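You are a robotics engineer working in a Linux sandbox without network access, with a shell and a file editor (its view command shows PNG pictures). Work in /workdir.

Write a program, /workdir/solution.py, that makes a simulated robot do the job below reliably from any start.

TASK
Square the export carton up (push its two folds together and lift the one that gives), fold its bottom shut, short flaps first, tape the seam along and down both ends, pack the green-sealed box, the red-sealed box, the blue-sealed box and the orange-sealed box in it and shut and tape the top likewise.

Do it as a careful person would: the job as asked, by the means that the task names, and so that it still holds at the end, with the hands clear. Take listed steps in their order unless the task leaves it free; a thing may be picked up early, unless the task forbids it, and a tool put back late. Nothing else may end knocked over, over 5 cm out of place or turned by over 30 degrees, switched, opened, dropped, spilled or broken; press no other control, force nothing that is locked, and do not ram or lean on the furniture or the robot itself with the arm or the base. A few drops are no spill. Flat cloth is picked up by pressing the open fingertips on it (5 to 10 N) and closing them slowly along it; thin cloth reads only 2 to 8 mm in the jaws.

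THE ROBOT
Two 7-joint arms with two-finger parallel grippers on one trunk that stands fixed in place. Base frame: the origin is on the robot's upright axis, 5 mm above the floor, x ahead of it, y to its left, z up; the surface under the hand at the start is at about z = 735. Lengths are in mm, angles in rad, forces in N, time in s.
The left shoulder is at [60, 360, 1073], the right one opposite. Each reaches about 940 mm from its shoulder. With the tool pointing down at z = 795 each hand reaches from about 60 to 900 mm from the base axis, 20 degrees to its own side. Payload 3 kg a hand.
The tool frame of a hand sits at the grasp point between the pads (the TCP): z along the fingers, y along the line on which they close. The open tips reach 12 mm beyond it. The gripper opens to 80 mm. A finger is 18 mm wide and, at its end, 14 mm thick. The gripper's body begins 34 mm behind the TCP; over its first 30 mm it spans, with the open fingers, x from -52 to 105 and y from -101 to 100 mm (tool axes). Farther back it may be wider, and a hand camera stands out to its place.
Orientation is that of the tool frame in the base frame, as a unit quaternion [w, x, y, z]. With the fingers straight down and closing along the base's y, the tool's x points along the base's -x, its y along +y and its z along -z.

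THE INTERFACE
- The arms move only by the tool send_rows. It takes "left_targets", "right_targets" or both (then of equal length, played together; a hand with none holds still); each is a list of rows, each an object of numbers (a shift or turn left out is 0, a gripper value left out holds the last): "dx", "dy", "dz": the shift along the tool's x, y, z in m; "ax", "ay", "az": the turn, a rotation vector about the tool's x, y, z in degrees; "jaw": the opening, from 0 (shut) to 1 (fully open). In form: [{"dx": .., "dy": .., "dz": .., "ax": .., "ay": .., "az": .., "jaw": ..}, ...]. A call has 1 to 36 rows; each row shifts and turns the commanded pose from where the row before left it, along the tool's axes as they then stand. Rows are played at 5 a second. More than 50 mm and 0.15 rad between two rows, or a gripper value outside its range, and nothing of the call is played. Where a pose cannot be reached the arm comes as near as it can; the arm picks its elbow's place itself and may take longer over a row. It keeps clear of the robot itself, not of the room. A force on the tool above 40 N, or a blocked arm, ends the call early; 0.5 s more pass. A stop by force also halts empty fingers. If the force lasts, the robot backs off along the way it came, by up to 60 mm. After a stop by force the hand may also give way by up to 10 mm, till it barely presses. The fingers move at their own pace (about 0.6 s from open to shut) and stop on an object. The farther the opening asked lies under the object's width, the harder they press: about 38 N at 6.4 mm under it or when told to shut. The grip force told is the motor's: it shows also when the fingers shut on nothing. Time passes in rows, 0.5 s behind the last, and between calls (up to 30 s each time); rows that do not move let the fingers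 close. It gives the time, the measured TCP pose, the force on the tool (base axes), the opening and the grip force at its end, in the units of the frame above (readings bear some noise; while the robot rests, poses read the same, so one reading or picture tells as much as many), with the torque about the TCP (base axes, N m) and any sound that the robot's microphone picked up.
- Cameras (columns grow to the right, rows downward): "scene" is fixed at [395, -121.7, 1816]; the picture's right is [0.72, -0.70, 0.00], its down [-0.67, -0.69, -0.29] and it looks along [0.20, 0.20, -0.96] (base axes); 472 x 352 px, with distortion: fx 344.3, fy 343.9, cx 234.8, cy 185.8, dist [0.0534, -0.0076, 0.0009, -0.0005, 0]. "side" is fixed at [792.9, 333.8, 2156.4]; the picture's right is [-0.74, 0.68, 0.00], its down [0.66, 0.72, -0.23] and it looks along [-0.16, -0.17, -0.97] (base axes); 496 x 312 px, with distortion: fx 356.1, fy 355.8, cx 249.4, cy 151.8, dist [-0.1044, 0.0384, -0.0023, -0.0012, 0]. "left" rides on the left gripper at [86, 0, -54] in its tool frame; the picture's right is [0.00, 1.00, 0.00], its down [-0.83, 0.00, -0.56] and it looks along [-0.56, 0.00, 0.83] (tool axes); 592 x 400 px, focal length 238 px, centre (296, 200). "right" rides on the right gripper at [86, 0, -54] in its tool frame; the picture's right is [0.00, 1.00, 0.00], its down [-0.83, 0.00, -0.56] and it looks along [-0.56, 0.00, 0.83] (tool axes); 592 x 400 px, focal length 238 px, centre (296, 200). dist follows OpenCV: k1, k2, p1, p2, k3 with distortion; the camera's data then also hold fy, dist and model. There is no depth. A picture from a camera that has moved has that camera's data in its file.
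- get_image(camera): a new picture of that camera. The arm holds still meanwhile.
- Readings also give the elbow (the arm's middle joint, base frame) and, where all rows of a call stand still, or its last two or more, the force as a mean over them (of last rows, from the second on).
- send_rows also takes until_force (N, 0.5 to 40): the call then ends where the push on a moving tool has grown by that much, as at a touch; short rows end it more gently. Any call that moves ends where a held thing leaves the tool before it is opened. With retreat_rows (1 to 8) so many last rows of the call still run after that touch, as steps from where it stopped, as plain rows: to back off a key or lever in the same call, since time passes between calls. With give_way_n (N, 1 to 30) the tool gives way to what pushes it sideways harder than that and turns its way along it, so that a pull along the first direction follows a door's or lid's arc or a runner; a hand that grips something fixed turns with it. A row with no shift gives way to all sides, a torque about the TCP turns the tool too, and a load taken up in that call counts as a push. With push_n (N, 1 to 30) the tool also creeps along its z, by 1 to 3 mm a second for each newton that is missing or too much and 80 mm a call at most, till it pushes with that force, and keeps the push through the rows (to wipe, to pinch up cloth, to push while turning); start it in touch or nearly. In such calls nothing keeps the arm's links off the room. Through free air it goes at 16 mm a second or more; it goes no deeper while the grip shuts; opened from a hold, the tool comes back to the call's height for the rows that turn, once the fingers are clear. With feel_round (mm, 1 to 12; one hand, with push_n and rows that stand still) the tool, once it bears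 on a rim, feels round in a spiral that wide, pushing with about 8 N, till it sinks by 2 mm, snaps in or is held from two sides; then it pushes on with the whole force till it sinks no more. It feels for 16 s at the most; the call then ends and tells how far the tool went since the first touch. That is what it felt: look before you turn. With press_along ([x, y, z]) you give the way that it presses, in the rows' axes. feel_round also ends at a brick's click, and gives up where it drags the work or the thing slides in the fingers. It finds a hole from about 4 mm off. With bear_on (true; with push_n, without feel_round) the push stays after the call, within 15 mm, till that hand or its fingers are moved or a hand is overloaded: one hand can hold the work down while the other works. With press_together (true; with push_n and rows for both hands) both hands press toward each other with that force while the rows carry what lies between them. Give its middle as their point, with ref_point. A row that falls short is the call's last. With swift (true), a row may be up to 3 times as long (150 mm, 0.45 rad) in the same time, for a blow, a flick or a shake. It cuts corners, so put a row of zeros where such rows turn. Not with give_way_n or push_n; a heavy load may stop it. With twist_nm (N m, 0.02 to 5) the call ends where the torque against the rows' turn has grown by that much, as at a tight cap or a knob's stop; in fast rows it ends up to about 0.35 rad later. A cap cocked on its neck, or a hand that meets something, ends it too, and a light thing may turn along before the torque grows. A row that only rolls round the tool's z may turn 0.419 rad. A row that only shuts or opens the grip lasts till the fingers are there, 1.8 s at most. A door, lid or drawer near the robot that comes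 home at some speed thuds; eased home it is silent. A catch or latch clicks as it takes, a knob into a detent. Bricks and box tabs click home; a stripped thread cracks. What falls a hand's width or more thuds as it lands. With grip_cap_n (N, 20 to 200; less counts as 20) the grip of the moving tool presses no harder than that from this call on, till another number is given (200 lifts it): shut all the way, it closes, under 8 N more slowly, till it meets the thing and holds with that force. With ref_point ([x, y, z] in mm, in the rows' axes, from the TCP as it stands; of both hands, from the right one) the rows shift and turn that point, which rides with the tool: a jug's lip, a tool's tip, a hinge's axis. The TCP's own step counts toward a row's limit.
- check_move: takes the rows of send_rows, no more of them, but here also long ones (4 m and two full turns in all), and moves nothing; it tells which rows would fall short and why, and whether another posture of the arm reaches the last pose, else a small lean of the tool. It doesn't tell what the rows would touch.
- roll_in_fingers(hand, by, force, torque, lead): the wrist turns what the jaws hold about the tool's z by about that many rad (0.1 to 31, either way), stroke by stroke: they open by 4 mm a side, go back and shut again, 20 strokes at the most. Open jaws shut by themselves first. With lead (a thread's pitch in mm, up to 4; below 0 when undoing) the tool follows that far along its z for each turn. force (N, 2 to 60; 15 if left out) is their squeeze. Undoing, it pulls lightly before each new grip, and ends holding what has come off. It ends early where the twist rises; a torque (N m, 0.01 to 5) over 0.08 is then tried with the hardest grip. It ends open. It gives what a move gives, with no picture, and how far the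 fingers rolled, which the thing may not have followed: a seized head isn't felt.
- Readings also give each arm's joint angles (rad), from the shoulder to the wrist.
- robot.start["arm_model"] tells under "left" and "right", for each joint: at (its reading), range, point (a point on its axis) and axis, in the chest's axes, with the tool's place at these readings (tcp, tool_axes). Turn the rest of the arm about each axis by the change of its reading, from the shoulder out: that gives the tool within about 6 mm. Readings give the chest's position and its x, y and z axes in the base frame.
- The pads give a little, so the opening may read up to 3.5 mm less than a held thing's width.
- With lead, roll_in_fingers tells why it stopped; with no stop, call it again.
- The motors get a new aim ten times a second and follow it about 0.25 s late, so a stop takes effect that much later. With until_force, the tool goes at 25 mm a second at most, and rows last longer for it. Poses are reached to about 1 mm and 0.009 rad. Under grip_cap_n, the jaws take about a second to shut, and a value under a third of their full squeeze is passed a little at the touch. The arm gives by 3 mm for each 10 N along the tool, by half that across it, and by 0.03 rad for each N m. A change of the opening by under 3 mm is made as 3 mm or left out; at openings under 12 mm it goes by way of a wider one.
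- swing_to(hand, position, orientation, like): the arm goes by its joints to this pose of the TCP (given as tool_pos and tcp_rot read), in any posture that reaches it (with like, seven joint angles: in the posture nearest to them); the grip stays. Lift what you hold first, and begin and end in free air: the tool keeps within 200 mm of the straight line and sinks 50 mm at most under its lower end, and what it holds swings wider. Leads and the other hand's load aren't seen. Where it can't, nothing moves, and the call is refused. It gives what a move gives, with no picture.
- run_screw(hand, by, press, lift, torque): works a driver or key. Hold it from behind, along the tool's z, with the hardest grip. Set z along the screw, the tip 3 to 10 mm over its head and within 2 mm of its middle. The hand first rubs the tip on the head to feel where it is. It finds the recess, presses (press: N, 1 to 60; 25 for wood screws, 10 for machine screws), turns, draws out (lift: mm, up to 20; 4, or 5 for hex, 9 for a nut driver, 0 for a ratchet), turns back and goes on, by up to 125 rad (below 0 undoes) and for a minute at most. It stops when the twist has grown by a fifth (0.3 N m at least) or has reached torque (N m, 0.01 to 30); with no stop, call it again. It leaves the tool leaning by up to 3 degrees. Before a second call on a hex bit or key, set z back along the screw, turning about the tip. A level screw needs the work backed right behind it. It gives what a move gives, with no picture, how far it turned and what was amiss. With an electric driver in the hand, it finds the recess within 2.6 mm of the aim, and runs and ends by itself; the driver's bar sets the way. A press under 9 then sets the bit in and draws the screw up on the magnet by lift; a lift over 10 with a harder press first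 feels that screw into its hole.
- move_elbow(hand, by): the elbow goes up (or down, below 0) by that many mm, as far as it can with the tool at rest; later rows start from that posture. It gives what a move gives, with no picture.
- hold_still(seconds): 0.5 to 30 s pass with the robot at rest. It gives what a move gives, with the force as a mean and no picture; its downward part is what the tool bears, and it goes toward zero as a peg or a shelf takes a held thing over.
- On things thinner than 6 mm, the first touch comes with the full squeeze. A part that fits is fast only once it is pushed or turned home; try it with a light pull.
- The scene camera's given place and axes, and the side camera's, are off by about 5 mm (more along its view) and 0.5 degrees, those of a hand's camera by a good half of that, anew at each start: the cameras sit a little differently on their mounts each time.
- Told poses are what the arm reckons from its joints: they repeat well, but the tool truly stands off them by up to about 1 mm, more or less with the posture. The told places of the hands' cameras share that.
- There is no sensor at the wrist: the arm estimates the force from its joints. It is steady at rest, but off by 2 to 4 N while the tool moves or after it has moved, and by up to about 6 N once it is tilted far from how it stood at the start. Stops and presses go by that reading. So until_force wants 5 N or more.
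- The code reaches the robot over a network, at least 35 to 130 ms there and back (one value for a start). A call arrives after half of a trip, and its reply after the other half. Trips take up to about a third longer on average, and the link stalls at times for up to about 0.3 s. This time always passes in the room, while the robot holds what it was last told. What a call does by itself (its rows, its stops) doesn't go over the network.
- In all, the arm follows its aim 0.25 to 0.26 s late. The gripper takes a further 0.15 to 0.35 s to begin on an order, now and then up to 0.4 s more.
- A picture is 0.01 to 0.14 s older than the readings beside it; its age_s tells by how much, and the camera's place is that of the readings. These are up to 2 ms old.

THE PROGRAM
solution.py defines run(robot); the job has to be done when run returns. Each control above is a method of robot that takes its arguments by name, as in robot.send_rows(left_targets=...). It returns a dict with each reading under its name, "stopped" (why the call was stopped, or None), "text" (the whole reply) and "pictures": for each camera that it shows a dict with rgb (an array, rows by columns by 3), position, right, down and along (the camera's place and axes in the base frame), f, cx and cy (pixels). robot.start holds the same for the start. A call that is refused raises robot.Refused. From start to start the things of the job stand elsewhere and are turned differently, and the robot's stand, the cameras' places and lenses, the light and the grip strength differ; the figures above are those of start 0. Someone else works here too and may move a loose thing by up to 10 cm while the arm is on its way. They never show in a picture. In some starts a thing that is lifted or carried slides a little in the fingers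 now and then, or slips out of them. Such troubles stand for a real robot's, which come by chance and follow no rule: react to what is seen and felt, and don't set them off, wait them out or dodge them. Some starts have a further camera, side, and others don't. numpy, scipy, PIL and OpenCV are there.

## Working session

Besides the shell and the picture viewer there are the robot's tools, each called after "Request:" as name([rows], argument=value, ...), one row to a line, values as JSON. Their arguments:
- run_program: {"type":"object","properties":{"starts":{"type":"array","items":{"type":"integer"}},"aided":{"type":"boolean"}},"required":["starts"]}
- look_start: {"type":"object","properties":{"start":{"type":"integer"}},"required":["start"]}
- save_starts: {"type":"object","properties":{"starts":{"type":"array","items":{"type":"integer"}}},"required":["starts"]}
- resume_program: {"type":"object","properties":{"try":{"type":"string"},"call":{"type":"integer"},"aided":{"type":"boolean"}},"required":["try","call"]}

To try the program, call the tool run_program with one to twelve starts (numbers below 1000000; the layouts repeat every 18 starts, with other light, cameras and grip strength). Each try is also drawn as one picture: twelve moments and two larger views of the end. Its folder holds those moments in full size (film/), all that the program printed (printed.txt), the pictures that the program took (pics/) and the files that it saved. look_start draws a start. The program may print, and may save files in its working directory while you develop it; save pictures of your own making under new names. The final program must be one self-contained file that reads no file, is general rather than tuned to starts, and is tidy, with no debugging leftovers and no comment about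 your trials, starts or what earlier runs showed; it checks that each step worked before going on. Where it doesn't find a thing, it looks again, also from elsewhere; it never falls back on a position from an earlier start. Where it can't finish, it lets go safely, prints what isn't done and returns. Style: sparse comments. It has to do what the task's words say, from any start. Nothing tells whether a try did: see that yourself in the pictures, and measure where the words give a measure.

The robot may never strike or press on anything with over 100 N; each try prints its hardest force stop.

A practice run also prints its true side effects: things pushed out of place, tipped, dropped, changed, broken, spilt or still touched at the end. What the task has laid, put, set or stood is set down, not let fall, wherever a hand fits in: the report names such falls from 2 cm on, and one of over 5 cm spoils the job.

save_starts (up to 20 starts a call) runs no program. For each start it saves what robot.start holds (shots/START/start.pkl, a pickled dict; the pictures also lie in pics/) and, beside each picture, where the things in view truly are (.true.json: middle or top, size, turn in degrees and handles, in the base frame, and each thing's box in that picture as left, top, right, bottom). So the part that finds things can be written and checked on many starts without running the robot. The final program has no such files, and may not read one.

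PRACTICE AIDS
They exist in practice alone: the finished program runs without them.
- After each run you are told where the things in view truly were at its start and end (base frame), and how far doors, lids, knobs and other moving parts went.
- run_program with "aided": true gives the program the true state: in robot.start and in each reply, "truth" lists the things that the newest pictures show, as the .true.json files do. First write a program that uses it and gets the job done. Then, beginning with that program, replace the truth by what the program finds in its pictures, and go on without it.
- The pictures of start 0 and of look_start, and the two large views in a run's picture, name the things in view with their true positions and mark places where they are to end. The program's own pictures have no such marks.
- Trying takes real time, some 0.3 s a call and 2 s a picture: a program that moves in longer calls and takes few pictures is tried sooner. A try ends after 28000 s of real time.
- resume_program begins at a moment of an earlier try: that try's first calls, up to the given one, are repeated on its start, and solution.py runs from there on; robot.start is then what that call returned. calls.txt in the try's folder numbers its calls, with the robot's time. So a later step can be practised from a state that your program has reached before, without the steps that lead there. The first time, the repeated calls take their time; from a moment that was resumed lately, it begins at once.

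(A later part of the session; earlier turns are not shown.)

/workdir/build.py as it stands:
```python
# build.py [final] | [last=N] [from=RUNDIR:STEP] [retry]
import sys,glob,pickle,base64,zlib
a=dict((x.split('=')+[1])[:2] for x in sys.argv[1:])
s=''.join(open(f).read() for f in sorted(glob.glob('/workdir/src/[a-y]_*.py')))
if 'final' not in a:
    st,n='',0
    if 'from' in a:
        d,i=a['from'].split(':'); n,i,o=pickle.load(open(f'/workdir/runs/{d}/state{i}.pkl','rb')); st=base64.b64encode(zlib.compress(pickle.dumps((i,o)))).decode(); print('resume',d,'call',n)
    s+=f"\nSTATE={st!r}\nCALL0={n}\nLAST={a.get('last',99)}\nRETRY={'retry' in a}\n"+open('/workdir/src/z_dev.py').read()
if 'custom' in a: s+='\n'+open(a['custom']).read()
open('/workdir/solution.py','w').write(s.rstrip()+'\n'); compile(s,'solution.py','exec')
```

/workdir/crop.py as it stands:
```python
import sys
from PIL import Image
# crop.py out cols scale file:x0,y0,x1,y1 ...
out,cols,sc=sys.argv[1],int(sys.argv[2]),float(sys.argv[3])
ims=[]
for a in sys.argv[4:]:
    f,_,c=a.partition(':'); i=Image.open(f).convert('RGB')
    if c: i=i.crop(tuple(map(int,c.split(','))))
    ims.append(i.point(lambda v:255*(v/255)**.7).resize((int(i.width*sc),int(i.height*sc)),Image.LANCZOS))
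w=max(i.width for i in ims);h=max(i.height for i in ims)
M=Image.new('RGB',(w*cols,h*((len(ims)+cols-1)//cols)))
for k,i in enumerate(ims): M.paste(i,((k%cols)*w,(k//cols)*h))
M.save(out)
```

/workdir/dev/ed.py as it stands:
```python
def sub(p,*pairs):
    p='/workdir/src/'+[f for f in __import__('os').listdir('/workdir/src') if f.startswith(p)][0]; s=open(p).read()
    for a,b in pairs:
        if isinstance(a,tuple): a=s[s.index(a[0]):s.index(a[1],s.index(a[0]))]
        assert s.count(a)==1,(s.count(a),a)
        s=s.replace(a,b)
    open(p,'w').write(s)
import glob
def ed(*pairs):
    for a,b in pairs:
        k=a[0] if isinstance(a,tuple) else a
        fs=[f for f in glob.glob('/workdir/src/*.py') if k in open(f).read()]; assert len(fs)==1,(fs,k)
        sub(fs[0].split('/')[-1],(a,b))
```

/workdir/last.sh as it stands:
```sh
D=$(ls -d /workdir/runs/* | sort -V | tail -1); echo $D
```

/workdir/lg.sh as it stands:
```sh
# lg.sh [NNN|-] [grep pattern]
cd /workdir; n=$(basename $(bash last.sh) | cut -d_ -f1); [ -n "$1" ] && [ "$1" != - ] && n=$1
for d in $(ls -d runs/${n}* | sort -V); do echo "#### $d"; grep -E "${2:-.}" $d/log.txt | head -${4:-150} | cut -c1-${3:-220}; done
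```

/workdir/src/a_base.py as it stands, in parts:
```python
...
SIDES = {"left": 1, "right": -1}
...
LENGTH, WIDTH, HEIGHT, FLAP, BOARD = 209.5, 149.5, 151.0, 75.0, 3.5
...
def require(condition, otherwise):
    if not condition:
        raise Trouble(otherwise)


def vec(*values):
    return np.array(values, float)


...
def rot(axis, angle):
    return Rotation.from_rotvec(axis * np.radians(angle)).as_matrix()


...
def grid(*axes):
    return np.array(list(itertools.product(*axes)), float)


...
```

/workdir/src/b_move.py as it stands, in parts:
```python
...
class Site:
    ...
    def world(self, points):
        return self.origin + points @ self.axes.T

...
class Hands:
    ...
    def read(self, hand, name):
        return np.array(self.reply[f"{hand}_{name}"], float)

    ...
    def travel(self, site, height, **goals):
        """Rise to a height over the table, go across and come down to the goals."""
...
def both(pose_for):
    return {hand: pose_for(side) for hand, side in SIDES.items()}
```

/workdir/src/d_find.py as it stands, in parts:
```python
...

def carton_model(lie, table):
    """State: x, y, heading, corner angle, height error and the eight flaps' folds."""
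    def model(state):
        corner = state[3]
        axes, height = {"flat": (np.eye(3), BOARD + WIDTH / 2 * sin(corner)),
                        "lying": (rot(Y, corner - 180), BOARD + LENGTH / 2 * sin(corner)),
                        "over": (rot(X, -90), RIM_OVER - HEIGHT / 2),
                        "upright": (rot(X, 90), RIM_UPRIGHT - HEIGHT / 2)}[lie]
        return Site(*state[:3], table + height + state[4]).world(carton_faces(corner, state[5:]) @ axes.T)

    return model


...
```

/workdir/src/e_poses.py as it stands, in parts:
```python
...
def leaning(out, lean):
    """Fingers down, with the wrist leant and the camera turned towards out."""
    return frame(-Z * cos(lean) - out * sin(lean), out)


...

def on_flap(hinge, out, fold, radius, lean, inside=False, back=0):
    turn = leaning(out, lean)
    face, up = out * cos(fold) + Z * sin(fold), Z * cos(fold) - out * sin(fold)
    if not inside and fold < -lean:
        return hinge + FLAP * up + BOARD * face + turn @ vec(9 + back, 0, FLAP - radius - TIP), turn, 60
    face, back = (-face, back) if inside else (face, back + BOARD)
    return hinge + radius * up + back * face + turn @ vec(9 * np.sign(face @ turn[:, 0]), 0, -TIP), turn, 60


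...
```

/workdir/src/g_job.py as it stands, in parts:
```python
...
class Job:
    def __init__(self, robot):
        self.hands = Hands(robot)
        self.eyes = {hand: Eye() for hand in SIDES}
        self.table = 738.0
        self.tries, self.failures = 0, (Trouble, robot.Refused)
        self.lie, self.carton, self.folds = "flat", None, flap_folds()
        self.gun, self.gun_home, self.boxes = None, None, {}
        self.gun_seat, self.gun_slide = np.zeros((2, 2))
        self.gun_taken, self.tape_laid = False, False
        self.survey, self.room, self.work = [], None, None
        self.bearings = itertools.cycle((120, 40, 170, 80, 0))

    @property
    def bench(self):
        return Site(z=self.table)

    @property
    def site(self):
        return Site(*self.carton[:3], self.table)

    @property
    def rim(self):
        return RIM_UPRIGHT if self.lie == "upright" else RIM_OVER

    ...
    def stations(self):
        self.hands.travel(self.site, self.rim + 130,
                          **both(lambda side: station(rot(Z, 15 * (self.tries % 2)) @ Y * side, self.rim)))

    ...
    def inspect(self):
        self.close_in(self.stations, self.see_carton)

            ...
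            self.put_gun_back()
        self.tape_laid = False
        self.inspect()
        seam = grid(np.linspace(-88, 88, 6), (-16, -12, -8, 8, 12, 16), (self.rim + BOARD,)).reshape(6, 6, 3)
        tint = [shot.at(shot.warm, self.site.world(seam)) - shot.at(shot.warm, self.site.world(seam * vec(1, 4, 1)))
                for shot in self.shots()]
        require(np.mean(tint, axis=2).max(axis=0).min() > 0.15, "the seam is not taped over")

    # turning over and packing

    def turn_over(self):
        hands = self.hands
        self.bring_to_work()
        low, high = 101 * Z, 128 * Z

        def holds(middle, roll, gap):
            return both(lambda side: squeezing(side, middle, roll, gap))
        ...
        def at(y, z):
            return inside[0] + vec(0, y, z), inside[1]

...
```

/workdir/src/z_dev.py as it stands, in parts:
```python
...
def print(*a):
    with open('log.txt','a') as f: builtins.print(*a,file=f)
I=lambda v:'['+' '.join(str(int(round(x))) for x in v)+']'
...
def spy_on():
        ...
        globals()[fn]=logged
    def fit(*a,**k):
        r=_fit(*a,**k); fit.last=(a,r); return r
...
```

```bash
cd /workdir && bash lg.sh - . 150 30; D=$(bash last.sh); python3 crop.py v/a.png 2 1.6 $(ls $D/pics/*.png | tail -4 | sed 's/$/:100,40,500,340/')
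```

```text
#### runs/105_start37
  454 stations r F[-2 -2 1] w80.2 
  455 stations l F[2 -2 0] w80.2 
  456 stations l F[2 -2 0] w80.2 r F[-2 -2 1] w80.2 
* see_carton p2 m0.66 [461.8 101.8 -22.8  89.2   0. ] [90 90 90 90 78 85 78 85] err [-0.7  1.1  0.8] th88 z78.1 
  459  swing l F[3 -4 -1] w80.2 
  460  swing r F[-2 0 1] w80.2 
  461  l F[2 -4 0] w80.2 r F[-1 0 1] w80.2 
# 60 [62 56 32 49 54 12 8 6 3 3 3 1 0]
# 60 [54 55 52 50 44 14 13 14 12 13 8 3 2]
  464  l F[1 -2 0] w80.2 
  465  r F[-2 -2 1] w80.2 
  466  l F[1 -3 0] w80.2 r F[-1 -2 1] w80.2 
# 65 [57 59 63 63 60 37 32 27 23 19 4 0 0]
# 65 [54 53 53 52 48 24 24 25 27 26 11 0 1]
```

View /workdir/v/a.png

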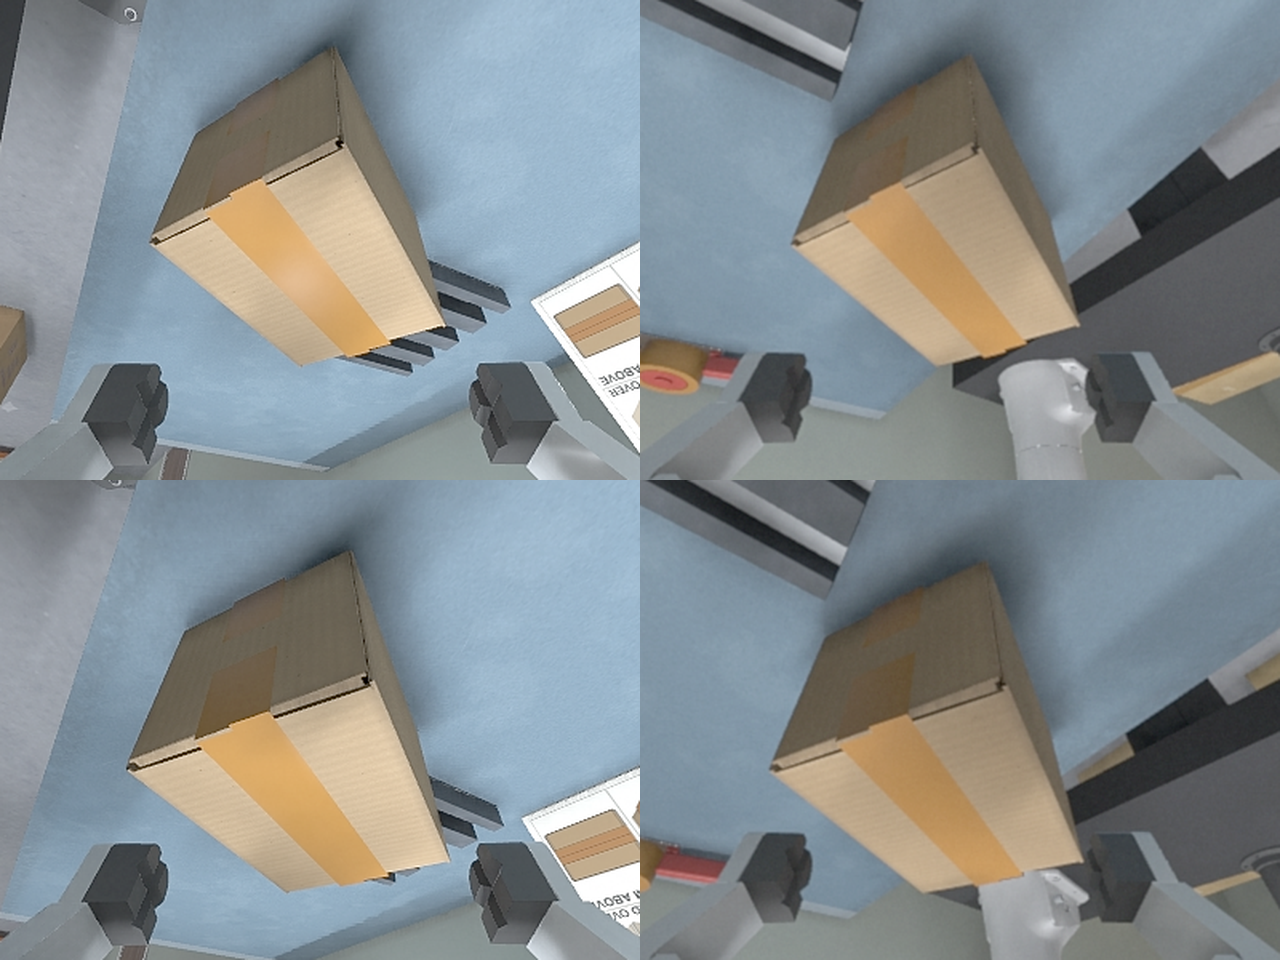

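```bash
cd /workdir && python3 - <<'E'
exec(open('/workdir/dev/ed.py').read())
ed((('''        self.tape_laid = False
        self.inspect()
        seam =''','    # turning over and packing'),'''        self.tape_laid = False
        self.check_tape()

    def check_tape(self):
        self.inspect()
        self.hands.travel(self.site, self.rim + 130, **both(lambda side: over_end(self.rim, side)))
        shots = self.shots()
        self.stations()
        seam = grid(np.linspace(-88, 88, 6), (0,), (self.rim + BOARD,))
        require(np.max([tape_tint(shot, self.site, seam) for shot in shots], axis=0).min() > 0.15, "the seam is not taped over")
        for shot, side in zip(shots, SIDES.values()):
            end = grid((-side * (LENGTH / 2 + BOARD),), (0,), self.rim - vec(15, 38))
            require(tape_tint(shot, self.site, end).min() > 0.06, "the tape does not run down both ends")

'''),
('''def on_flap(''','''def over_end(rim, side):
    out = rot(Z, 75) @ Y * side
    return out * 138 + (rim + 70) * Z, leaning(out, 0), 80


def on_flap('''),
('''def carton_model(''','''def tape_tint(shot, site, points):
    """How much warmer in colour a strip through these points is than the board on both sides of it."""
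    across = grid((0,), (-16, -12, -8, 8, 12, 16), (0,))
    on, beside = (shot.at(shot.warm, site.world(points[:, None] + across * spread)) for spread in (1, 4))
    return (on - beside).mean(axis=1)


def carton_model('''),
('''    def fit(*a,**k):''','''    def tape_tint(shot,site,p,_f=globals()['tape_tint']):
        print('# tint',I(100*_f(shot,site,p if len(p)>2 else p[0]+grid((0,),(0,),range(5,-66,-10))))); return _f(shot,site,p)
    globals()['tape_tint']=tape_tint
    def fit(*a,**k):'''))
E
python3 build.py retry
```

```text
(no output)
```

Request:
run_program(starts=[40,10,11,56,61,67,65,70], aided=true)

```text
start 40: the program ran to its end; ended at 1056 s after 517 calls; force stops 0; side effects: none; picture: runs/106_start40/film.png
truly, at the start (base frame, mm): green-sealed box middle [700.0, -342.0, 806.0], turned 34.0 degrees; export carton inside top [524.0, 155.0, 818.0], turned -155.0 degrees; red-sealed box middle [670.0, -293.0, 806.0], turned 34.0 degrees; blue-sealed box middle [636.0, -246.0, 806.0], turned 34.0 degrees; orange-sealed box middle [606.0, -196.0, 806.0], turned 34.0 degrees; ribbed foam stand middle [652.0, -270.0, 756.0], turned 34.0 degrees; export carton left wall middle [581.0, 104.0, 747.0], turned to 2.0 degrees (shut 90.0, open 0.0); export carton left top flap middle [627.0, 5.0, 747.0], turned to 0.0 degrees (shut 90.0, open 0.0); carton leaflet middle [943.0, 44.0, 872.0], turned -100.0 degrees; export carton left bottom flap middle [534.0, 204.0, 747.0], turned to 0.0 degrees (shut 90.0, open 0.0); export carton front top flap middle [601.0, -12.0, 741.0], turned to 0.0 degrees (shut 90.0, open 0.0); export carton front bottom flap middle [505.0, 195.0, 741.0], turned to 0.0 degrees (shut 90.0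, open 0.0)
truly, at the end (base frame, mm): export carton middle [412.0, -30.0, 816.0], turned 151.0 degrees; green-sealed box middle [483.0, 86.0, 810.0], turned -30.0 degrees; export carton inside top [449.0, 37.0, 747.0], turned 151.0 degrees; red-sealed box middle [470.0, 65.0, 810.0], turned -30.0 degrees; blue-sealed box middle [457.0, 43.0, 810.0], turned -30.0 degrees; orange-sealed box middle [435.0, 3.0, 810.0], turned -30.0 degrees; export carton back top flap middle [467.0, 72.0, 892.0], turned to 90.2 degrees (shut 90.0, open 0.0); export carton front top flap middle [431.0, 3.0, 892.0], turned to 90.3 degrees (shut 90.0, open 0.0); export carton right top flap middle [389.0, 71.0, 888.0], turned to 89.9 degrees (shut 90.0, open 0.0); export carton left top flap middle [508.0, 3.0, 888.0], turned to 89.9 degrees (shut 90.0, open 0.0); export carton back wall middle [485.0, 105.0, 816.0], turned to 90.9 degrees (shut 90.0, open 0.0); export carton right wall middle [355.0, 90.0, 816.0], turned to 89.1 degrees (shut 90.0, open 0.0); export carton left wall middle [542.0, -15.0, 816.0], turned to 89.1 degrees (shut 90.0, open 0.0); export carton back bottom flap middle [467.0, 72.0, 741.0], turned to 90.0 degrees (shut 90.0, open 0.0); export carton front bottom flap middle [431.0, 3.0, 741.0], turned to 90.0 degrees (shut 90.0, open 0.0); export carton left bottom flap middle [508.0, 3.0, 745.0], turned to 89.7 degrees (shut 90.0, open 0.0)
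truly, parts that move: export carton left wall turns from 90 (shut) to 0 (open) degrees: 2 at the start, 2 to 135 on the way, 89.1 at the end; export carton left top flap turns from 90 (shut) to 0 (open) degrees: 0 at the start, 0 to 93.9 on the way, 89.9 at the end; export carton left bottom flap turns from 90 (shut) to 0 (open) degrees: 0 at the start, 0 to 142.6 on the way, 89.7 at the end; export carton front top flap turns from 90 (shut) to 0 (open) degrees: 0 at the start, -90.8 to 90.3 on the way, 90.3 at the end; export carton front bottom flap turns from 90 (shut) to 0 (open) degrees: 0 at the start, -91.1 to 90.3 on the way, 90 at the end; export carton back bottom flap turns from 90 (shut) to 0 (open) degrees: 0 at the start, -91.6 to 90.3 on the way, 90 at the end; export carton back top flap turns from 90 (shut) to 0 (open) degrees: 0 at the start, -91.2 to 90.3 on the way, 90.2 at the end; export carton right top flap turns from 90 (shut) to 0 (open) degrees: -0 at the start, -0.1 to 95.9 on the way, 89.9 at the end

start 10: the program ran to its end; ended at 735 s after 356 calls; force stops 6, the hardest at 79 N; side effects: none; picture: runs/106_start10/film.png
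truly, at the start (base frame, mm): green-sealed box middle [592.0, -68.0, 803.0], turned -148.0 degrees; export carton inside top [525.0, 267.0, 814.0], turned -149.0 degrees; red-sealed box middle [621.0, -118.0, 803.0], turned -148.0 degrees; blue-sealed box middle [654.0, -166.0, 803.0], turned -148.0 degrees; orange-sealed box middle [683.0, -216.0, 803.0], turned -148.0 degrees; ribbed foam stand middle [638.0, -142.0, 753.0], turned -148.0 degrees; export carton back wall middle [432.0, 130.0, 747.0], turned to 178.0 degrees (shut 90.0, open 0.0); export carton back bottom flap middle [374.0, 228.0, 747.0], turned to 0.0 degrees (shut 90.0, open 0.0); export carton left bottom flap middle [530.0, 317.0, 744.0], turned to 0.0 degrees (shut 90.0, open 0.0); export carton left wall middle [587.0, 223.0, 744.0], turned to 2.0 degrees (shut 90.0, open 0.0); export carton front bottom flap middle [502.0, 305.0, 738.0], turned to 0.0 degrees (shut 90.0, open 0.0); export carton left top flap middle [643.0, 129.0, 744.0], turned to 0.0 degrees (shut 90.0, open 0.0); export carton back top flap middle [491.0, 33.0, 747.0], turned to 0.0 degrees (shut 90.0, open 0.0); export carton front top flap middle [620.0, 110.0, 738.0], turned to 0.0 degrees (shut 90.0, open 0.0)
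truly, at the end (base frame, mm): export carton middle [409.0, -13.0, 813.0], turned 152.0 degrees; green-sealed box middle [592.0, -68.0, 803.0], turned -148.0 degrees; export carton inside top [446.0, 55.0, 744.0], turned 152.0 degrees; red-sealed box middle [621.0, -118.0, 803.0], turned -148.0 degrees; blue-sealed box middle [654.0, -166.0, 803.0], turned -148.0 degrees; orange-sealed box middle [683.0, -216.0, 803.0], turned -148.0 degrees; export carton left top flap middle [538.0, 5.0, 923.0], turned to 1.4 degrees (shut 90.0, open 0.0); export carton front top flap middle [395.0, -39.0, 913.0], turned to -50.8 degrees (shut 90.0, open 0.0); export carton left wall middle [539.0, 4.0, 813.0], turned to 89.1 degrees (shut 90.0, open 0.0); export carton back top flap middle [495.0, 149.0, 913.0], turned to -50.8 degrees (shut 90.0, open 0.0); export carton right top flap middle [351.0, 106.0, 923.0], turned to -0.1 degrees (shut 90.0, open 0.0); ribbed foam stand middle [638.0, -142.0, 753.0], turned -148.0 degrees; export carton back wall middle [480.0, 123.0, 813.0], turned to 90.9 degrees (shut 90.0, open 0.0); export carton left bottom flap middle [505.0, 22.0, 742.0], turned to 89.9 degrees (shut 90.0, open 0.0); export carton front bottom flap middle [427.0, 21.0, 738.0], turned to 90.2 degrees (shut 90.0, open 0.0); export carton right wall middle [351.0, 106.0, 813.0], turned to 89.1 degrees (shut 90.0, open 0.0)
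truly, parts that move: export carton back wall turns from 90 (shut) to 0 (open) degrees: 178 at the start, 45 to 178 on the way, 90.9 at the end; export carton back bottom flap turns from 90 (shut) to 0 (open) degrees: 0 at the start, -91.4 to 90.3 on the way, 90.1 at the end; export carton left bottom flap turns from 90 (shut) to 0 (open) degrees: 0 at the start, 0 to 143 on the way, 89.9 at the end; export carton left wall turns from 90 (shut) to 0 (open) degrees: 2 at the start, 2 to 135 on the way, 89.1 at the end; export carton front bottom flap turns from 90 (shut) to 0 (open) degrees: 0 at the start, -91.2 to 90.3 on the way, 90.2 at the end; export carton left top flap turns from 90 (shut) to 0 (open) degrees: 0 at the start, 0 to 1.5 on the way, 1.4 at the end; export carton back top flap turns from 90 (shut) to 0 (open) degrees: 0 at the start, -91.2 to 1.9 on the way, -50.8 at the end; export carton front top flap turns from 90 (shut) to 0 (open) degrees: 0 at the start, -91.1 to 4 on the way, -50.8 at the end

start 11: the program ran to its end; ended at 1216 s after 608 calls; force stops 0; side effects: none; picture: runs/106_start11/film.png
truly, at the start (base frame, mm): green-sealed box middle [574.0, -50.0, 807.0], turned -149.0 degrees; export carton inside top [523.0, 294.0, 818.0], turned -87.0 degrees; red-sealed box middle [602.0, -100.0, 807.0], turned -149.0 degrees; blue-sealed box middle [634.0, -149.0, 807.0], turned -149.0 degrees; orange-sealed box middle [662.0, -200.0, 807.0], turned -149.0 degrees; ribbed foam stand middle [619.0, -124.0, 757.0], turned -149.0 degrees; export carton left wall middle [591.0, 327.0, 748.0], turned to 2.0 degrees (shut 90.0, open 0.0); export carton left bottom flap middle [481.0, 322.0, 748.0],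 turned to 0.0 degrees (shut 90.0, open 0.0); export carton front bottom flap middle [479.0, 291.0, 742.0], turned to 0.0 degrees (shut 90.0, open 0.0); export carton left top flap middle [701.0, 332.0, 748.0], turned to 0.0 degrees (shut 90.0, open 0.0); export carton back wall middle [600.0, 147.0, 751.0], turned to 178.0 degrees (shut 90.0, open 0.0); export carton back bottom flap middle [486.0, 142.0, 751.0], turned to 0.0 degrees (shut 90.0, open 0.0); export carton front top flap middle [706.0, 302.0, 742.0], turned to 0.0 degrees (shut 90.0, open 0.0); export carton right wall middle [601.0, 117.0, 744.0], turned to 2.0 degrees (shut 90.0, open 0.0); export carton right bottom flap middle [491.0, 112.0, 744.0], turned to -0.0 degrees (shut 90.0, open 0.0); export carton back top flap middle [714.0, 153.0, 751.0], turned to 0.0 degrees (shut 90.0, open 0.0)
truly, at the end (base frame, mm): export carton middle [472.0, 101.0, 817.0], turned 164.0 degrees; green-sealed box middle [521.0, 226.0, 810.0], turned -17.0 degrees; export carton inside top [494.0, 175.0, 748.0], turned 164.0 degrees; red-sealed box middle [506.0, 204.0, 810.0], turned -17.0 degrees; blue-sealed box middle [498.0, 180.0, 810.0], turned -17.0 degrees; orange-sealed box middle [485.0, 138.0, 810.0], turned -17.0 degrees; export carton front top flap middle [483.0, 138.0, 893.0], turned to 90.2 degrees (shut 90.0, open 0.0); export carton back top flap middle [502.0, 213.0, 893.0], turned to 90.2 degrees (shut 90.0, open 0.0); export carton left top flap middle [558.0, 155.0, 889.0], turned to 89.9 degrees (shut 90.0, open 0.0); export carton right top flap middle [427.0, 195.0, 889.0], turned to 89.9 degrees (shut 90.0, open 0.0); export carton back wall middle [512.0, 249.0, 817.0], turned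 to 91.2 degrees (shut 90.0, open 0.0); export carton left wall middle [595.0, 146.0, 817.0], turned to 88.8 degrees (shut 90.0, open 0.0); export carton right wall middle [390.0, 205.0, 817.0], turned to 88.8 degrees (shut 90.0, open 0.0); export carton back bottom flap middle [502.0, 213.0, 742.0], turned to 90.0 degrees (shut 90.0, open 0.0); export carton front bottom flap middle [483.0, 138.0, 742.0], turned to 90.0 degrees (shut 90.0, open 0.0); export carton left bottom flap middle [558.0, 155.0, 745.0], turned to 89.7 degrees (shut 90.0, open 0.0)
truly, parts that move: export carton left wall turns from 90 (shut) to 0 (open) degrees: 2 at the start, 2 to 135 on the way, 88.8 at the end; export carton left bottom flap turns from 90 (shut) to 0 (open) degrees: 0 at the start, 0 to 141.7 on the way, 89.7 at the end; export carton front bottom flap turns from 90 (shut) to 0 (open) degrees: 0 at the start, -90.4 to 90.3 on the way, 90 at the end; export carton left top flap turns from 90 (shut) to 0 (open) degrees: 0 at the start, 0 to 95.3 on the way, 89.9 at the end; export carton back wall turns from 90 (shut) to 0 (open) degrees: 178 at the start, 45 to 178 on the way, 91.2 at the end; export carton back bottom flap turns from 90 (shut) to 0 (open) degrees: 0 at the start, -91.8 to 90.3 on the way, 90 at the end; export carton front top flap turns from 90 (shut) to 0 (open) degrees: 0 at the start, -91 to 90.3 on the way, 90.2 at the end; export carton right wall turns from 90 (shut) to 0 (open) degrees: 2 at the start, 2 to 135 on the way, 88.8 at the end

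start 56: the program ran to its end; ended at 744 s after 393 calls; force stops 0; side effects: ship box was dropped, not set down; green-sealed box was let fall 11 cm into its place; picture: runs/106_start56/film.png
truly, at the start (base frame, mm): green-sealed box middle [384.0, -212.0, 797.0], turned -74.0 degrees; export carton inside top [536.0, 274.0, 809.0], turned -86.0 degrees; red-sealed box middle [440.0, -198.0, 797.0], turned -74.0 degrees; blue-sealed box middle [495.0, -180.0, 797.0], turned -74.0 degrees; orange-sealed box middle [552.0, -166.0, 797.0], turned -74.0 degrees; ribbed foam stand middle [468.0, -188.0, 747.0], turned -74.0 degrees; export carton back bottom flap middle [501.0, 122.0, 741.0], turned to 0.0 degrees (shut 90.0, open 0.0); export carton back wall middle [614.0, 129.0, 741.0], turned to 178.0 degrees (shut 90.0, open 0.0); export carton right bottom flap middle [507.0, 92.0, 734.0], turned to -0.0 degrees (shut 90.0, open 0.0); export carton front bottom flap middle [492.0, 271.0, 732.0], turned to 0.0 degrees (shut 90.0, open 0.0); export carton left bottom flap middle [494.0, 301.0, 738.0], turned to 0.0 degrees (shut 90.0, open 0.0); export carton right wall middle [616.0, 98.0, 734.0], turned to 2.0 degrees (shut 90.0, open 0.0); export carton left wall middle [603.0, 308.0, 738.0], turned to 2.0 degrees (shut 90.0, open 0.0); export carton back top flap middle [728.0, 136.0, 741.0], turned to 0.0 degrees (shut 90.0, open 0.0)
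truly, at the end (base frame, mm): export carton middle [431.0, 36.0, 807.0], turned 156.0 degrees; green-sealed box middle [324.0, -217.0, 766.0], turned -74.0 degrees; red-sealed box middle [440.0, -198.0, 797.0], turned -74.0 degrees; blue-sealed box middle [495.0, -180.0, 797.0], turned -74.0 degrees; orange-sealed box middle [552.0, -166.0, 797.0], turned -74.0 degrees; export carton back top flap middle [502.0, 205.0, 907.0], turned to -51.0 degrees (shut 90.0, open 0.0); export carton front top flap middle [419.0, 9.0, 907.0], turned to -50.9 degrees (shut 90.0, open 0.0); export carton right top flap middle [363.0, 149.0, 917.0], turned to -0.0 degrees (shut 90.0, open 0.0); ribbed foam stand middle [468.0, -188.0, 747.0], turned -74.0 degrees; red tape gun middle [577.0, 515.0, 759.0], turned -13.0 degrees; export carton back wall middle [490.0, 178.0, 807.0], turned to 91.1 degrees (shut 90.0, open 0.0); export carton left top flap middle [558.0, 64.0, 917.0], turned to 1.3 degrees (shut 90.0, open 0.0); export carton right wall middle [363.0, 150.0, 807.0], turned to 88.9 degrees (shut 90.0, open 0.0)
truly, parts that move: export carton back bottom flap turns from 90 (shut) to 0 (open) degrees: 0 at the start, -91.8 to 90.3 on the way, 90.1 at the end; export carton back wall turns from 90 (shut) to 0 (open) degrees: 178 at the start, 45 to 178 on the way, 91.1 at the end; export carton right bottom flap turns from 90 (shut) to 0 (open) degrees: -0 at the start, -0 to 142.9 on the way, 89.9 at the end; export carton front bottom flap turns from 90 (shut) to 0 (open) degrees: 0 at the start, -90.6 to 90.3 on the way, 90.2 at the end; export carton left bottom flap turns from 90 (shut) to 0 (open) degrees: 0 at the start, 0 to 140 on the way, 89.9 at the end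; export carton right wall turns from 90 (shut) to 0 (open) degrees: 2 at the start, 2 to 89.4 on the way, 88.9 at the end; export carton left wall turns from 90 (shut) to 0 (open) degrees: 2 at the start, 2 to 135 on the way, 88.9 at the end; export carton back top flap turns from 90 (shut) to 0 (open) degrees: 0 at the start, -91.2 to 1.9 on the way, -51 at the end

start 61: the program ran to its end; ended at 1140 s after 546 calls; force stops 0; side effects: none; picture: runs/106_start61/film.png
truly, at the start (base frame, mm): green-sealed box middle [684.0, -241.0, 805.0], turned 103.0 degrees; export carton inside top [646.0, 157.0, 816.0], turned 166.0 degrees; red-sealed box middle [627.0, -252.0, 805.0], turned 103.0 degrees; blue-sealed box middle [571.0, -267.0, 805.0], turned 103.0 degrees; orange-sealed box middle [514.0, -277.0, 805.0], turned 103.0 degrees; ribbed foam stand middle [599.0, -260.0, 754.0], turned 103.0 degrees; export carton back wall middle [484.0, 127.0, 748.0], turned to 178.0 degrees (shut 90.0, open 0.0); export carton back bottom flap middle [512.0, 237.0, 748.0], turned to 0.0 degrees (shut 90.0, open 0.0); export carton back top flap middle [456.0, 17.0, 748.0], turned to 0.0 degrees (shut 90.0, open 0.0); export carton right top flap middle [427.0, 28.0, 742.0], turned to -0.0 degrees (shut 90.0, open 0.0); export carton front top flap middle [601.0, -20.0, 739.0], turned to 0.0 degrees (shut 90.0, open 0.0); export carton left top flap middle [631.0, -24.0, 746.0], turned to 0.0 degrees (shut 90.0, open 0.0); export carton front bottom flap middle [657.0, 200.0, 739.0], turned to 0.0 degrees (shut 90.0, open 0.0); export carton left wall middle [658.0, 82.0, 746.0], turned to 2.0 degrees (shut 90.0, open 0.0); export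 carton left bottom flap middle [685.0, 189.0, 746.0], turned to 0.0 degrees (shut 90.0, open 0.0); red tape gun middle [573.0, 388.0, 766.0], turned 17.0 degrees
truly, at the end (base frame, mm): export carton middle [416.0, -26.0, 815.0], turned 150.0 degrees; green-sealed box middle [487.0, 90.0, 808.0], turned 150.0 degrees; export carton inside top [454.0, 40.0, 745.0], turned 150.0 degrees; red-sealed box middle [474.0, 68.0, 808.0], turned 150.0 degrees; blue-sealed box middle [462.0, 46.0, 808.0], turned 150.0 degrees; orange-sealed box middle [439.0, 5.0, 808.0], turned 150.0 degrees; export carton front top flap middle [435.0, 7.0, 890.0], turned to 90.3 degrees (shut 90.0, open 0.0); export carton back top flap middle [472.0, 74.0, 890.0], turned to 90.2 degrees (shut 90.0, open 0.0); export carton left top flap middle [513.0, 6.0, 887.0], turned to 89.9 degrees (shut 90.0, open 0.0); export carton right top flap middle [394.0, 75.0, 887.0], turned to 89.9 degrees (shut 90.0, open 0.0); export carton back wall middle [491.0, 108.0, 815.0], turned to 90.7 degrees (shut 90.0, open 0.0); export carton right wall middle [361.0, 94.0, 815.0], turned to 89.3 degrees (shut 90.0, open 0.0); export carton left wall middle [546.0, -13.0, 815.0], turned to 89.3 degrees (shut 90.0, open 0.0); export carton back bottom flap middle [472.0, 74.0, 739.0], turned to 90.0 degrees (shut 90.0, open 0.0); export carton left bottom flap middle [513.0, 6.0, 743.0], turned to 89.7 degrees (shut 90.0, open 0.0); red tape gun middle [577.0, 390.0, 766.0], turned 17.0 degrees
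truly, parts that move: export carton back wall turns from 90 (shut) to 0 (open) degrees: 178 at the start, 45 to 178 on the way, 90.7 at the end; export carton back bottom flap turns from 90 (shut) to 0 (open) degrees: 0 at the start, -90.7 to 90.3 on the way, 90 at the end; export carton back top flap turns from 90 (shut) to 0 (open) degrees: 0 at the start, -91.2 to 90.3 on the way, 90.2 at the end; export carton right top flap turns from 90 (shut) to 0 (open) degrees: -0 at the start, -0 to 94.7 on the way, 89.9 at the end; export carton front top flap turns from 90 (shut) to 0 (open) degrees: 0 at the start, -91.4 to 90.3 on the way, 90.3 at the end; export carton left top flap turns from 90 (shut) to 0 (open) degrees: 0 at the start, 0 to 94.4 on the way, 89.9 at the end; export carton front bottom flap turns from 90 (shut) to 0 (open) degrees: 0 at the start, -91 to 90.3 on the way, 90 at the end; export carton left wall turns from 90 (shut) to 0 (open) degrees: 2 at the start, 2 to 135 on the way, 89.3 at the end

start 67: the program ran to its end; ended at 1087 s after 535 calls; force stops 0; side effects: none; picture: runs/106_start67/film.png
truly, at the start (base frame, mm): green-sealed box middle [616.0, -224.0, 813.0], turned 15.0 degrees; export carton inside top [741.0, 217.0, 825.0], turned 178.0 degrees; red-sealed box middle [603.0, -168.0, 813.0], turned 15.0 degrees; blue-sealed box middle [586.0, -112.0, 813.0], turned 15.0 degrees; orange-sealed box middle [573.0, -56.0, 813.0], turned 15.0 degrees; export carton back bottom flap middle [593.0, 266.0, 757.0], turned to 0.0 degrees (shut 90.0, open 0.0); export carton back wall middle [589.0, 152.0, 757.0], turned to 178.0 degrees (shut 90.0, open 0.0); ribbed foam stand middle [594.0, -140.0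, 763.0], turned 15.0 degrees; export carton back top flap middle [586.0, 38.0, 757.0], turned to 0.0 degrees (shut 90.0, open 0.0); export carton front bottom flap middle [743.0, 261.0, 748.0], turned to 0.0 degrees (shut 90.0, open 0.0); export carton left bottom flap middle [773.0, 256.0, 754.0], turned to 0.0 degrees (shut 90.0, open 0.0); export carton left wall middle [769.0, 146.0, 754.0], turned to 2.0 degrees (shut 90.0, open 0.0); export carton front top flap middle [736.0, 34.0, 748.0], turned to 0.0 degrees (shut 90.0, open 0.0); export carton left top flap middle [766.0, 37.0, 754.0], turned to 0.0 degrees (shut 90.0, open 0.0)
truly, at the end (base frame, mm): export carton middle [469.0, 101.0, 824.0], turned 160.0 degrees; green-sealed box middle [518.0, 227.0, 817.0], turned 160.0 degrees; red-sealed box middle [510.0, 204.0, 817.0], turned 160.0 degrees; blue-sealed box middle [501.0, 180.0, 817.0], turned 160.0 degrees; orange-sealed box middle [486.0, 138.0, 817.0], turned 160.0 degrees; export carton front top flap middle [482.0, 137.0, 899.0], turned to 90.3 degrees (shut 90.0, open 0.0); export carton back top flap middle [506.0, 211.0, 899.0], turned to 90.2 degrees (shut 90.0, open 0.0); export carton left top flap middle [558.0, 149.0, 895.0], turned to 89.9 degrees (shut 90.0, open 0.0); export carton right top flap middle [430.0, 199.0, 895.0], turned to 90.0 degrees (shut 90.0, open 0.0); export carton back wall middle [520.0, 247.0, 824.0], turned to 91.3 degrees (shut 90.0, open 0.0); export carton right wall middle [394.0, 211.0, 824.0], turned to 88.7 degrees (shut 90.0, open 0.0); export carton left wall middle [595.0, 137.0, 824.0], turned to 88.7 degrees (shut 90.0, open 0.0); export carton front bottom flap middle [482.0, 137.0, 748.0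], turned to 90.0 degrees (shut 90.0, open 0.0); export carton back bottom flap middle [506.0, 211.0, 748.0], turned to 90.0 degrees (shut 90.0, open 0.0); export carton left bottom flap middle [558.0, 149.0, 752.0], turned to 89.7 degrees (shut 90.0, open 0.0); ribbed foam stand middle [594.0, -140.0, 763.0], turned 15.0 degrees
truly, parts that move: export carton back bottom flap turns from 90 (shut) to 0 (open) degrees: 0 at the start, -91.7 to 90.3 on the way, 90 at the end; export carton back wall turns from 90 (shut) to 0 (open) degrees: 178 at the start, 45 to 178 on the way, 91.3 at the end; export carton back top flap turns from 90 (shut) to 0 (open) degrees: 0 at the start, -92 to 90.3 on the way, 90.2 at the end; export carton front bottom flap turns from 90 (shut) to 0 (open) degrees: 0 at the start, -91.6 to 90.3 on the way, 90 at the end; export carton left bottom flap turns from 90 (shut) to 0 (open) degrees: 0 at the start, 0 to 141.5 on the way, 89.7 at the end; export carton left wall turns from 90 (shut) to 0 (open) degrees: 2 at the start, 2 to 135 on the way, 88.7 at the end; export carton front top flap turns from 90 (shut) to 0 (open) degrees: 0 at the start, -90.9 to 90.3 on the way, 90.3 at the end; export carton left top flap turns from 90 (shut) to 0 (open) degrees: 0 at the start, 0 to 95.2 on the way, 89.9 at the end

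start 65: the program ran to its end; ended at 1350 s after 674 calls; force stops 0; side effects: none; picture: runs/106_start65/film.png
truly, at the start (base frame, mm): green-sealed box middle [574.0, -50.0, 806.0], turned -149.0 degrees; export carton inside top [523.0, 294.0, 817.0], turned -87.0 degrees; red-sealed box middle [602.0, -100.0, 806.0], turned -149.0 degrees; blue-sealed box middle [634.0, -149.0, 806.0], turned -149.0 degrees; orange-sealed box middle [662.0, -200.0, 806.0], turned -149.0 degrees; ribbed foam stand middle [619.0, -124.0, 756.0], turned -149.0 degrees; export carton left wall middle [591.0, 327.0, 747.0], turned to 2.0 degrees (shut 90.0, open 0.0); export carton left bottom flap middle [481.0, 322.0, 747.0], turned to 0.0 degrees (shut 90.0, open 0.0); export carton front bottom flap middle [479.0, 291.0, 741.0], turned to 0.0 degrees (shut 90.0, open 0.0); export carton left top flap middle [701.0, 332.0, 747.0], turned to 0.0 degrees (shut 90.0, open 0.0); export carton front top flap middle [706.0, 302.0, 741.0], turned to 0.0 degrees (shut 90.0, open 0.0); export carton back wall middle [600.0, 147.0, 750.0], turned to 178.0 degrees (shut 90.0, open 0.0); export carton back bottom flap middle [486.0, 142.0, 750.0], turned to 0.0 degrees (shut 90.0, open 0.0); export carton right wall middle [601.0, 117.0, 743.0], turned to 2.0 degrees (shut 90.0, open 0.0); export carton right bottom flap middle [491.0, 112.0, 743.0], turned to -0.0 degrees (shut 90.0, open 0.0); export carton back top flap middle [714.0, 153.0, 750.0], turned to 0.0 degrees (shut 90.0, open 0.0)
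truly, at the end (base frame, mm): export carton middle [473.0, 104.0, 816.0], turned 164.0 degrees; green-sealed box middle [516.0, 232.0, 809.0], turned -17.0 degrees; export carton inside top [495.0, 178.0, 747.0], turned 164.0 degrees; red-sealed box middle [508.0, 208.0, 809.0], turned -17.0 degrees; blue-sealed box middle [500.0, 185.0, 809.0], turned -17.0 degrees; orange-sealed box middle [487.0, 141.0, 809.0], turned -17.0 degrees; export carton front top flap middle [484.0, 141.0, 892.0], turned to 90.2 degrees (shut 90.0, open 0.0); export carton back top flap middle [504.0, 216.0, 892.0], turned to 90.2 degrees (shut 90.0, open 0.0); export carton left top flap middle [560.0, 158.0, 888.0], turned to 89.9 degrees (shut 90.0, open 0.0); export carton right top flap middle [428.0, 198.0, 888.0], turned to 89.9 degrees (shut 90.0, open 0.0); export carton back wall middle [514.0, 252.0, 816.0], turned to 91.0 degrees (shut 90.0, open 0.0); export carton left wall middle [596.0, 148.0, 816.0], turned to 89.0 degrees (shut 90.0, open 0.0); export carton right wall middle [391.0, 209.0, 816.0], turned to 89.0 degrees (shut 90.0, open 0.0); export carton front bottom flap middle [484.0, 141.0, 741.0], turned to 90.0 degrees (shut 90.0, open 0.0); export carton back bottom flap middle [504.0, 216.0, 741.0], turned to 90.0 degrees (shut 90.0, open 0.0); export carton left bottom flap middle [560.0, 158.0, 744.0], turned to 89.7 degrees (shut 90.0, open 0.0)
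truly, parts that move: export carton left wall turns from 90 (shut) to 0 (open) degrees: 2 at the start, 2 to 135 on the way, 89 at the end; export carton left bottom flap turns from 90 (shut) to 0 (open) degrees: 0 at the start, 0 to 142.9 on the way, 89.7 at the end; export carton front bottom flap turns from 90 (shut) to 0 (open) degrees: 0 at the start, -90.7 to 90.3 on the way, 90 at the end; export carton left top flap turns from 90 (shut) to 0 (open) degrees: 0 at the start, 0 to 94.8 on the way, 89.9 at the end; export carton front top flap turns from 90 (shut) to 0 (open) degrees: 0 at the start, -91.1 to 90.3 on the way, 90.2 at the end; export carton back wall turns from 90 (shut) to 0 (open) degrees: 178 at the start, 45 to 178 on the way, 91 at the end; export carton back bottom flap turns from 90 (shut) to 0 (open) degrees: 0 at the start, -91.5 to 90.3 on the way, 90 at the end; export carton right wall turns from 90 (shut) to 0 (open) degrees: 2 at the start, 2 to 89.1 on the way, 89 at the end

start 70: the program ran to its end; ended at 1100 s after 568 calls; force stops 0; side effects: none; picture: runs/106_start70/film.png
truly, at the start (base frame, mm): green-sealed box middle [571.0, -214.0, 798.0], turned -71.0 degrees; export carton inside top [631.0, 267.0, 810.0], turned -118.0 degrees; red-sealed box middle [627.0, -197.0, 798.0], turned -71.0 degrees; blue-sealed box middle [681.0, -176.0, 798.0], turned -71.0 degrees; orange-sealed box middle [736.0, -159.0, 798.0], turned -71.0 degrees; export carton left bottom flap middle [610.0, 312.0, 740.0], turned to 0.0 degrees (shut 90.0, open 0.0); export carton front bottom flap middle [592.0, 288.0, 733.0], turned to 0.0 degrees (shut 90.0, open 0.0); red tape gun middle [637.0, 465.0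, 760.0], turned -7.0 degrees; export carton left wall middle [706.0, 260.0, 740.0], turned to 2.0 degrees (shut 90.0, open 0.0); export carton back bottom flap middle [521.0, 156.0, 742.0], turned to 0.0 degrees (shut 90.0, open 0.0); export carton back wall middle [621.0, 102.0, 742.0], turned to 178.0 degrees (shut 90.0, open 0.0); export carton left top flap middle [803.0, 208.0, 740.0], turned to 0.0 degrees (shut 90.0, open 0.0); export carton front top flap middle [792.0, 180.0, 733.0], turned to 0.0 degrees (shut 90.0, open 0.0)
truly, at the end (base frame, mm): export carton middle [414.0, -30.0, 809.0], turned 151.0 degrees; green-sealed box middle [481.0, 85.0, 802.0], turned -30.0 degrees; export carton inside top [452.0, 36.0, 739.0], turned 151.0 degrees; red-sealed box middle [469.0, 63.0, 802.0], turned -30.0 degrees; blue-sealed box middle [457.0, 41.0, 802.0], turned -30.0 degrees; orange-sealed box middle [433.0, 4.0, 802.0], turned -29.0 degrees; export carton front top flap middle [433.0, 3.0, 884.0], turned to 90.3 degrees (shut 90.0, open 0.0); export carton back top flap middle [467.0, 72.0, 884.0], turned to 90.2 degrees (shut 90.0, open 0.0); export carton left top flap middle [510.0, 3.0, 880.0], turned to 90.0 degrees (shut 90.0, open 0.0); export carton right top flap middle [391.0, 72.0, 880.0], turned to 90.0 degrees (shut 90.0, open 0.0); export carton back wall middle [486.0, 105.0, 809.0], turned to 91.5 degrees (shut 90.0, open 0.0); export carton left wall middle [543.0, -15.0, 809.0], turned to 88.5 degrees (shut 90.0, open 0.0); export carton right wall middle [357.0, 90.0, 809.0], turned to 88.5 degrees (shut 90.0, open 0.0); export carton front bottom flap middle [433.0, 3.0, 733.0], turned to 90.0 degrees (shut 90.0, open 0.0);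 export carton back bottom flap middle [467.0, 72.0, 733.0], turned to 90.0 degrees (shut 90.0, open 0.0); export carton left bottom flap middle [510.0, 3.0, 737.0], turned to 89.7 degrees (shut 90.0, open 0.0)
truly, parts that move: export carton left bottom flap turns from 90 (shut) to 0 (open) degrees: 0 at the start, 0 to 142.8 on the way, 89.7 at the end; export carton front bottom flap turns from 90 (shut) to 0 (open) degrees: 0 at the start, -92.3 to 90.3 on the way, 90 at the end; export carton left wall turns from 90 (shut) to 0 (open) degrees: 2 at the start, 2 to 135 on the way, 88.5 at the end; export carton back bottom flap turns from 90 (shut) to 0 (open) degrees: 0 at the start, -91.9 to 90.3 on the way, 90 at the end; export carton back wall turns from 90 (shut) to 0 (open) degrees: 178 at the start, 45 to 178 on the way, 91.5 at the end; export carton left top flap turns from 90 (shut) to 0 (open) degrees: 0 at the start, 0 to 96.5 on the way, 90 at the end; export carton front top flap turns from 90 (shut) to 0 (open) degrees: 0 at the start, -93 to 90.3 on the way, 90.3 at the end; export carton right bottom flap turns from 90 (shut) to 0 (open) degrees: -0 at the start, -0 to 141.4 on the way, 89.9 at the end
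```

```bash
cd /workdir; bash lg.sh - 'Trying|REFUSED|FAILED|DONE|Error|thud|crack|limit|blocked|out of reach|^# [fgr]' 170 14 | grep -v "row 1 "; for d in runs/106*; do grep '# tint' $d/log.txt | sed 's/# tint //' | awk 'NF>6{printf "%s ",$0} END{print ""}'; done
```

```text
#### runs/106_start10
  315 pack r F[0 2 1] w47.9  stopped in row 9 (right hand): the force on the tool passed its limit at 59 N (the readings are from after the stop)
Trying to pack the green-sealed box: stopped in row 9 (right hand): the force on the tool passed its limit at 59 N (the readings are from after the stop); the commanded p
  323 pack r F[-1 1 2] w47.9  stopped in row 9 (right hand): the force on the tool passed its limit at 75 N (the readings are from after the stop)
Trying to pack the green-sealed box: stopped in row 9 (right hand): the force on the tool passed its limit at 75 N (the readings are from after the stop); the commanded p
  331 pack r F[0 1 4] w47.9  stopped in row 9 (right hand): the force on the tool passed its limit at 69 N (the readings are from after the stop)
Trying to pack the green-sealed box: stopped in row 9 (right hand): the force on the tool passed its limit at 69 N (the readings are from after the stop); the commanded p
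  339 pack r F[0 0 2] w47.9  stopped in row 9 (right hand): the force on the tool passed its limit at 79 N (the readings are from after the stop)
Trying to pack the green-sealed box: stopped in row 9 (right hand): the force on the tool passed its limit at 79 N (the readings are from after the stop); the commanded p
  347 pack r F[0 -1 2] w52.0  stopped in row 9 (right hand): the force on the tool passed its limit at 70 N (the readings are from after the stop)
Trying to pack the green-sealed box: stopped in row 9 (right hand): the force on the tool passed its limit at 70 N (the readings are from after the stop); the commanded p
  355 pack r F[-1 0 1] w52.0  stopped in row 9 (right hand): the force on the tool passed its limit at 60 N (the readings are from after the stop)
Trying to pack the green-sealed box: stopped in row 9 (right hand): the force on the tool passed its limit at 60 N (the readings are from after the stop); the commanded p
FAILED pack the green-sealed box
#### runs/106_start11
Trying to tape the top: stopped (left hand): the held thing left the tool; the commanded pose is now the measured one
# find_fallen_gun ((0, 0, 29), array([590.5, 545.5,  50.1]), np.float64(0.8602970114657962))
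# gun_shift [0. 0. 0.]
# find_fallen_gun ((0, 0, 29), array([570.5, 635.1,  17.8]), np.float64(0.8690315882036939))
DONE t 1215.6
#### runs/106_start40
DONE t 1056.3
#### runs/106_start56
Trying to tape the bottom: stopped in row 7 (left hand): the held thing left the tool; the commanded pose is now the measured one
# find_fallen_gun ((0, 0, 29), array([542.6, 483.9,  -9.8]), np.float64(0.8244919474979012))
# gun_shift [0. 0. 0.]
# find_fallen_gun ((0, 0, 29), array([575.4, 515.3, -13. ]), np.float64(0.8393771165710486))
Trying to pack the green-sealed box: stopped in row 5 (right hand): the held thing left the tool; the commanded pose is now the measured one
Trying to pack the green-sealed box: the green-sealed box is not in view
Trying to pack the green-sealed box: the green-sealed box is not in view
Trying to pack the green-sealed box: the green-sealed box is not in view
Trying to pack the green-sealed box: the green-sealed box is not in view
Trying to pack the green-sealed box: the green-sealed box is not in view
FAILED pack the green-sealed box
#### runs/106_start61
DONE t 1139.7
#### runs/106_start65
Trying to tape the top: stopped in row 7 (left hand): the held thing left the tool; the commanded pose is now the measured one
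# find_fallen_gun ((0, 0, 29), array([582.5, 602.6,  30.3]), np.float64(0.8113197381380526))
# gun_shift [  0. -30.   0.]
# find_fallen_gun ((0, 0, 29), array([585. , 571.3,  35.4]), np.float64(0.8476963589444017))
# gun_shift [0. 0. 0.]
# find_fallen_gun ((0, 0, 29), array([566. , 634.5,  18.1]), np.float64(0.8652160259084803))
Trying to tape the top: stopped in row 4 (left hand): the held thing left the tool; the commanded pose is now the measured one
# find_fallen_gun ((0, 0, 29), array([593.5, 597.8,  23. ]), np.float64(0.8442408761264443))
# gun_shift [0. 0. 0.]
  590 recover_gun l F[1 0 0] w0.0 c[0 -2 1] yaw-1  in[-46 -52 -185] gun[93 362 -31] st-159  heard: thud stopped in row 5 (left hand): the held thing left the tool
Trying to tape the top: stopped in row 5 (left hand): the held thing left the tool; the commanded pose is now the measured one
# find_fallen_gun ((180, 3, 27), array([564.1, 533.7,  64.1]), np.float64(0.6638468514963278))
# gun_shift [0. 0. 0.]
# rolling_over_place [450. 400. 150.]
#### runs/106_start67
DONE t 1086.5
#### runs/106_start70
Trying to tape the bottom: the tape does not stick to the carton's end
DONE t 1100.3
[66 59 58 54 47 6 1 -1] [18 17 18 19 18 8 0 0] 
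[63 56 51 47 44 5 -1 0] [20 21 21 23 22 4 0 0] [32 28 26 26 24 8 1 1] [27 27 25 25 23 5 0 -1] 
[78 80 80 77 76 2 0 0] [19 19 17 19 18 6 -1 0] [66 65 57 54 51 1 1 -2] [23 23 23 25 24 12 1 1] 
[52 46 41 38 33 9 0 0] [14 16 16 18 17 4 1 1] 
[79 78 74 70 67 13 -1 1] [21 20 21 22 22 1 0 0] [65 57 52 48 43 12 1 1] [25 25 26 29 28 8 0 0] 
[61 53 49 45 39 9 0 1] [24 24 24 26 26 2 1 0] [35 32 30 29 26 8 -1 0] [28 29 30 29 27 6 1 1] 
[63 61 61 58 58 4 0 0] [24 23 21 25 23 4 -1 0] [56 54 50 48 47 12 2 1] [28 27 29 29 29 10 -1 1] 
[74 72 70 70 69 19 0 1] [23 23 23 25 25 4 1 0] [59 52 50 45 42 7 0 0] [28 28 27 28 26 7 1 0] 
```

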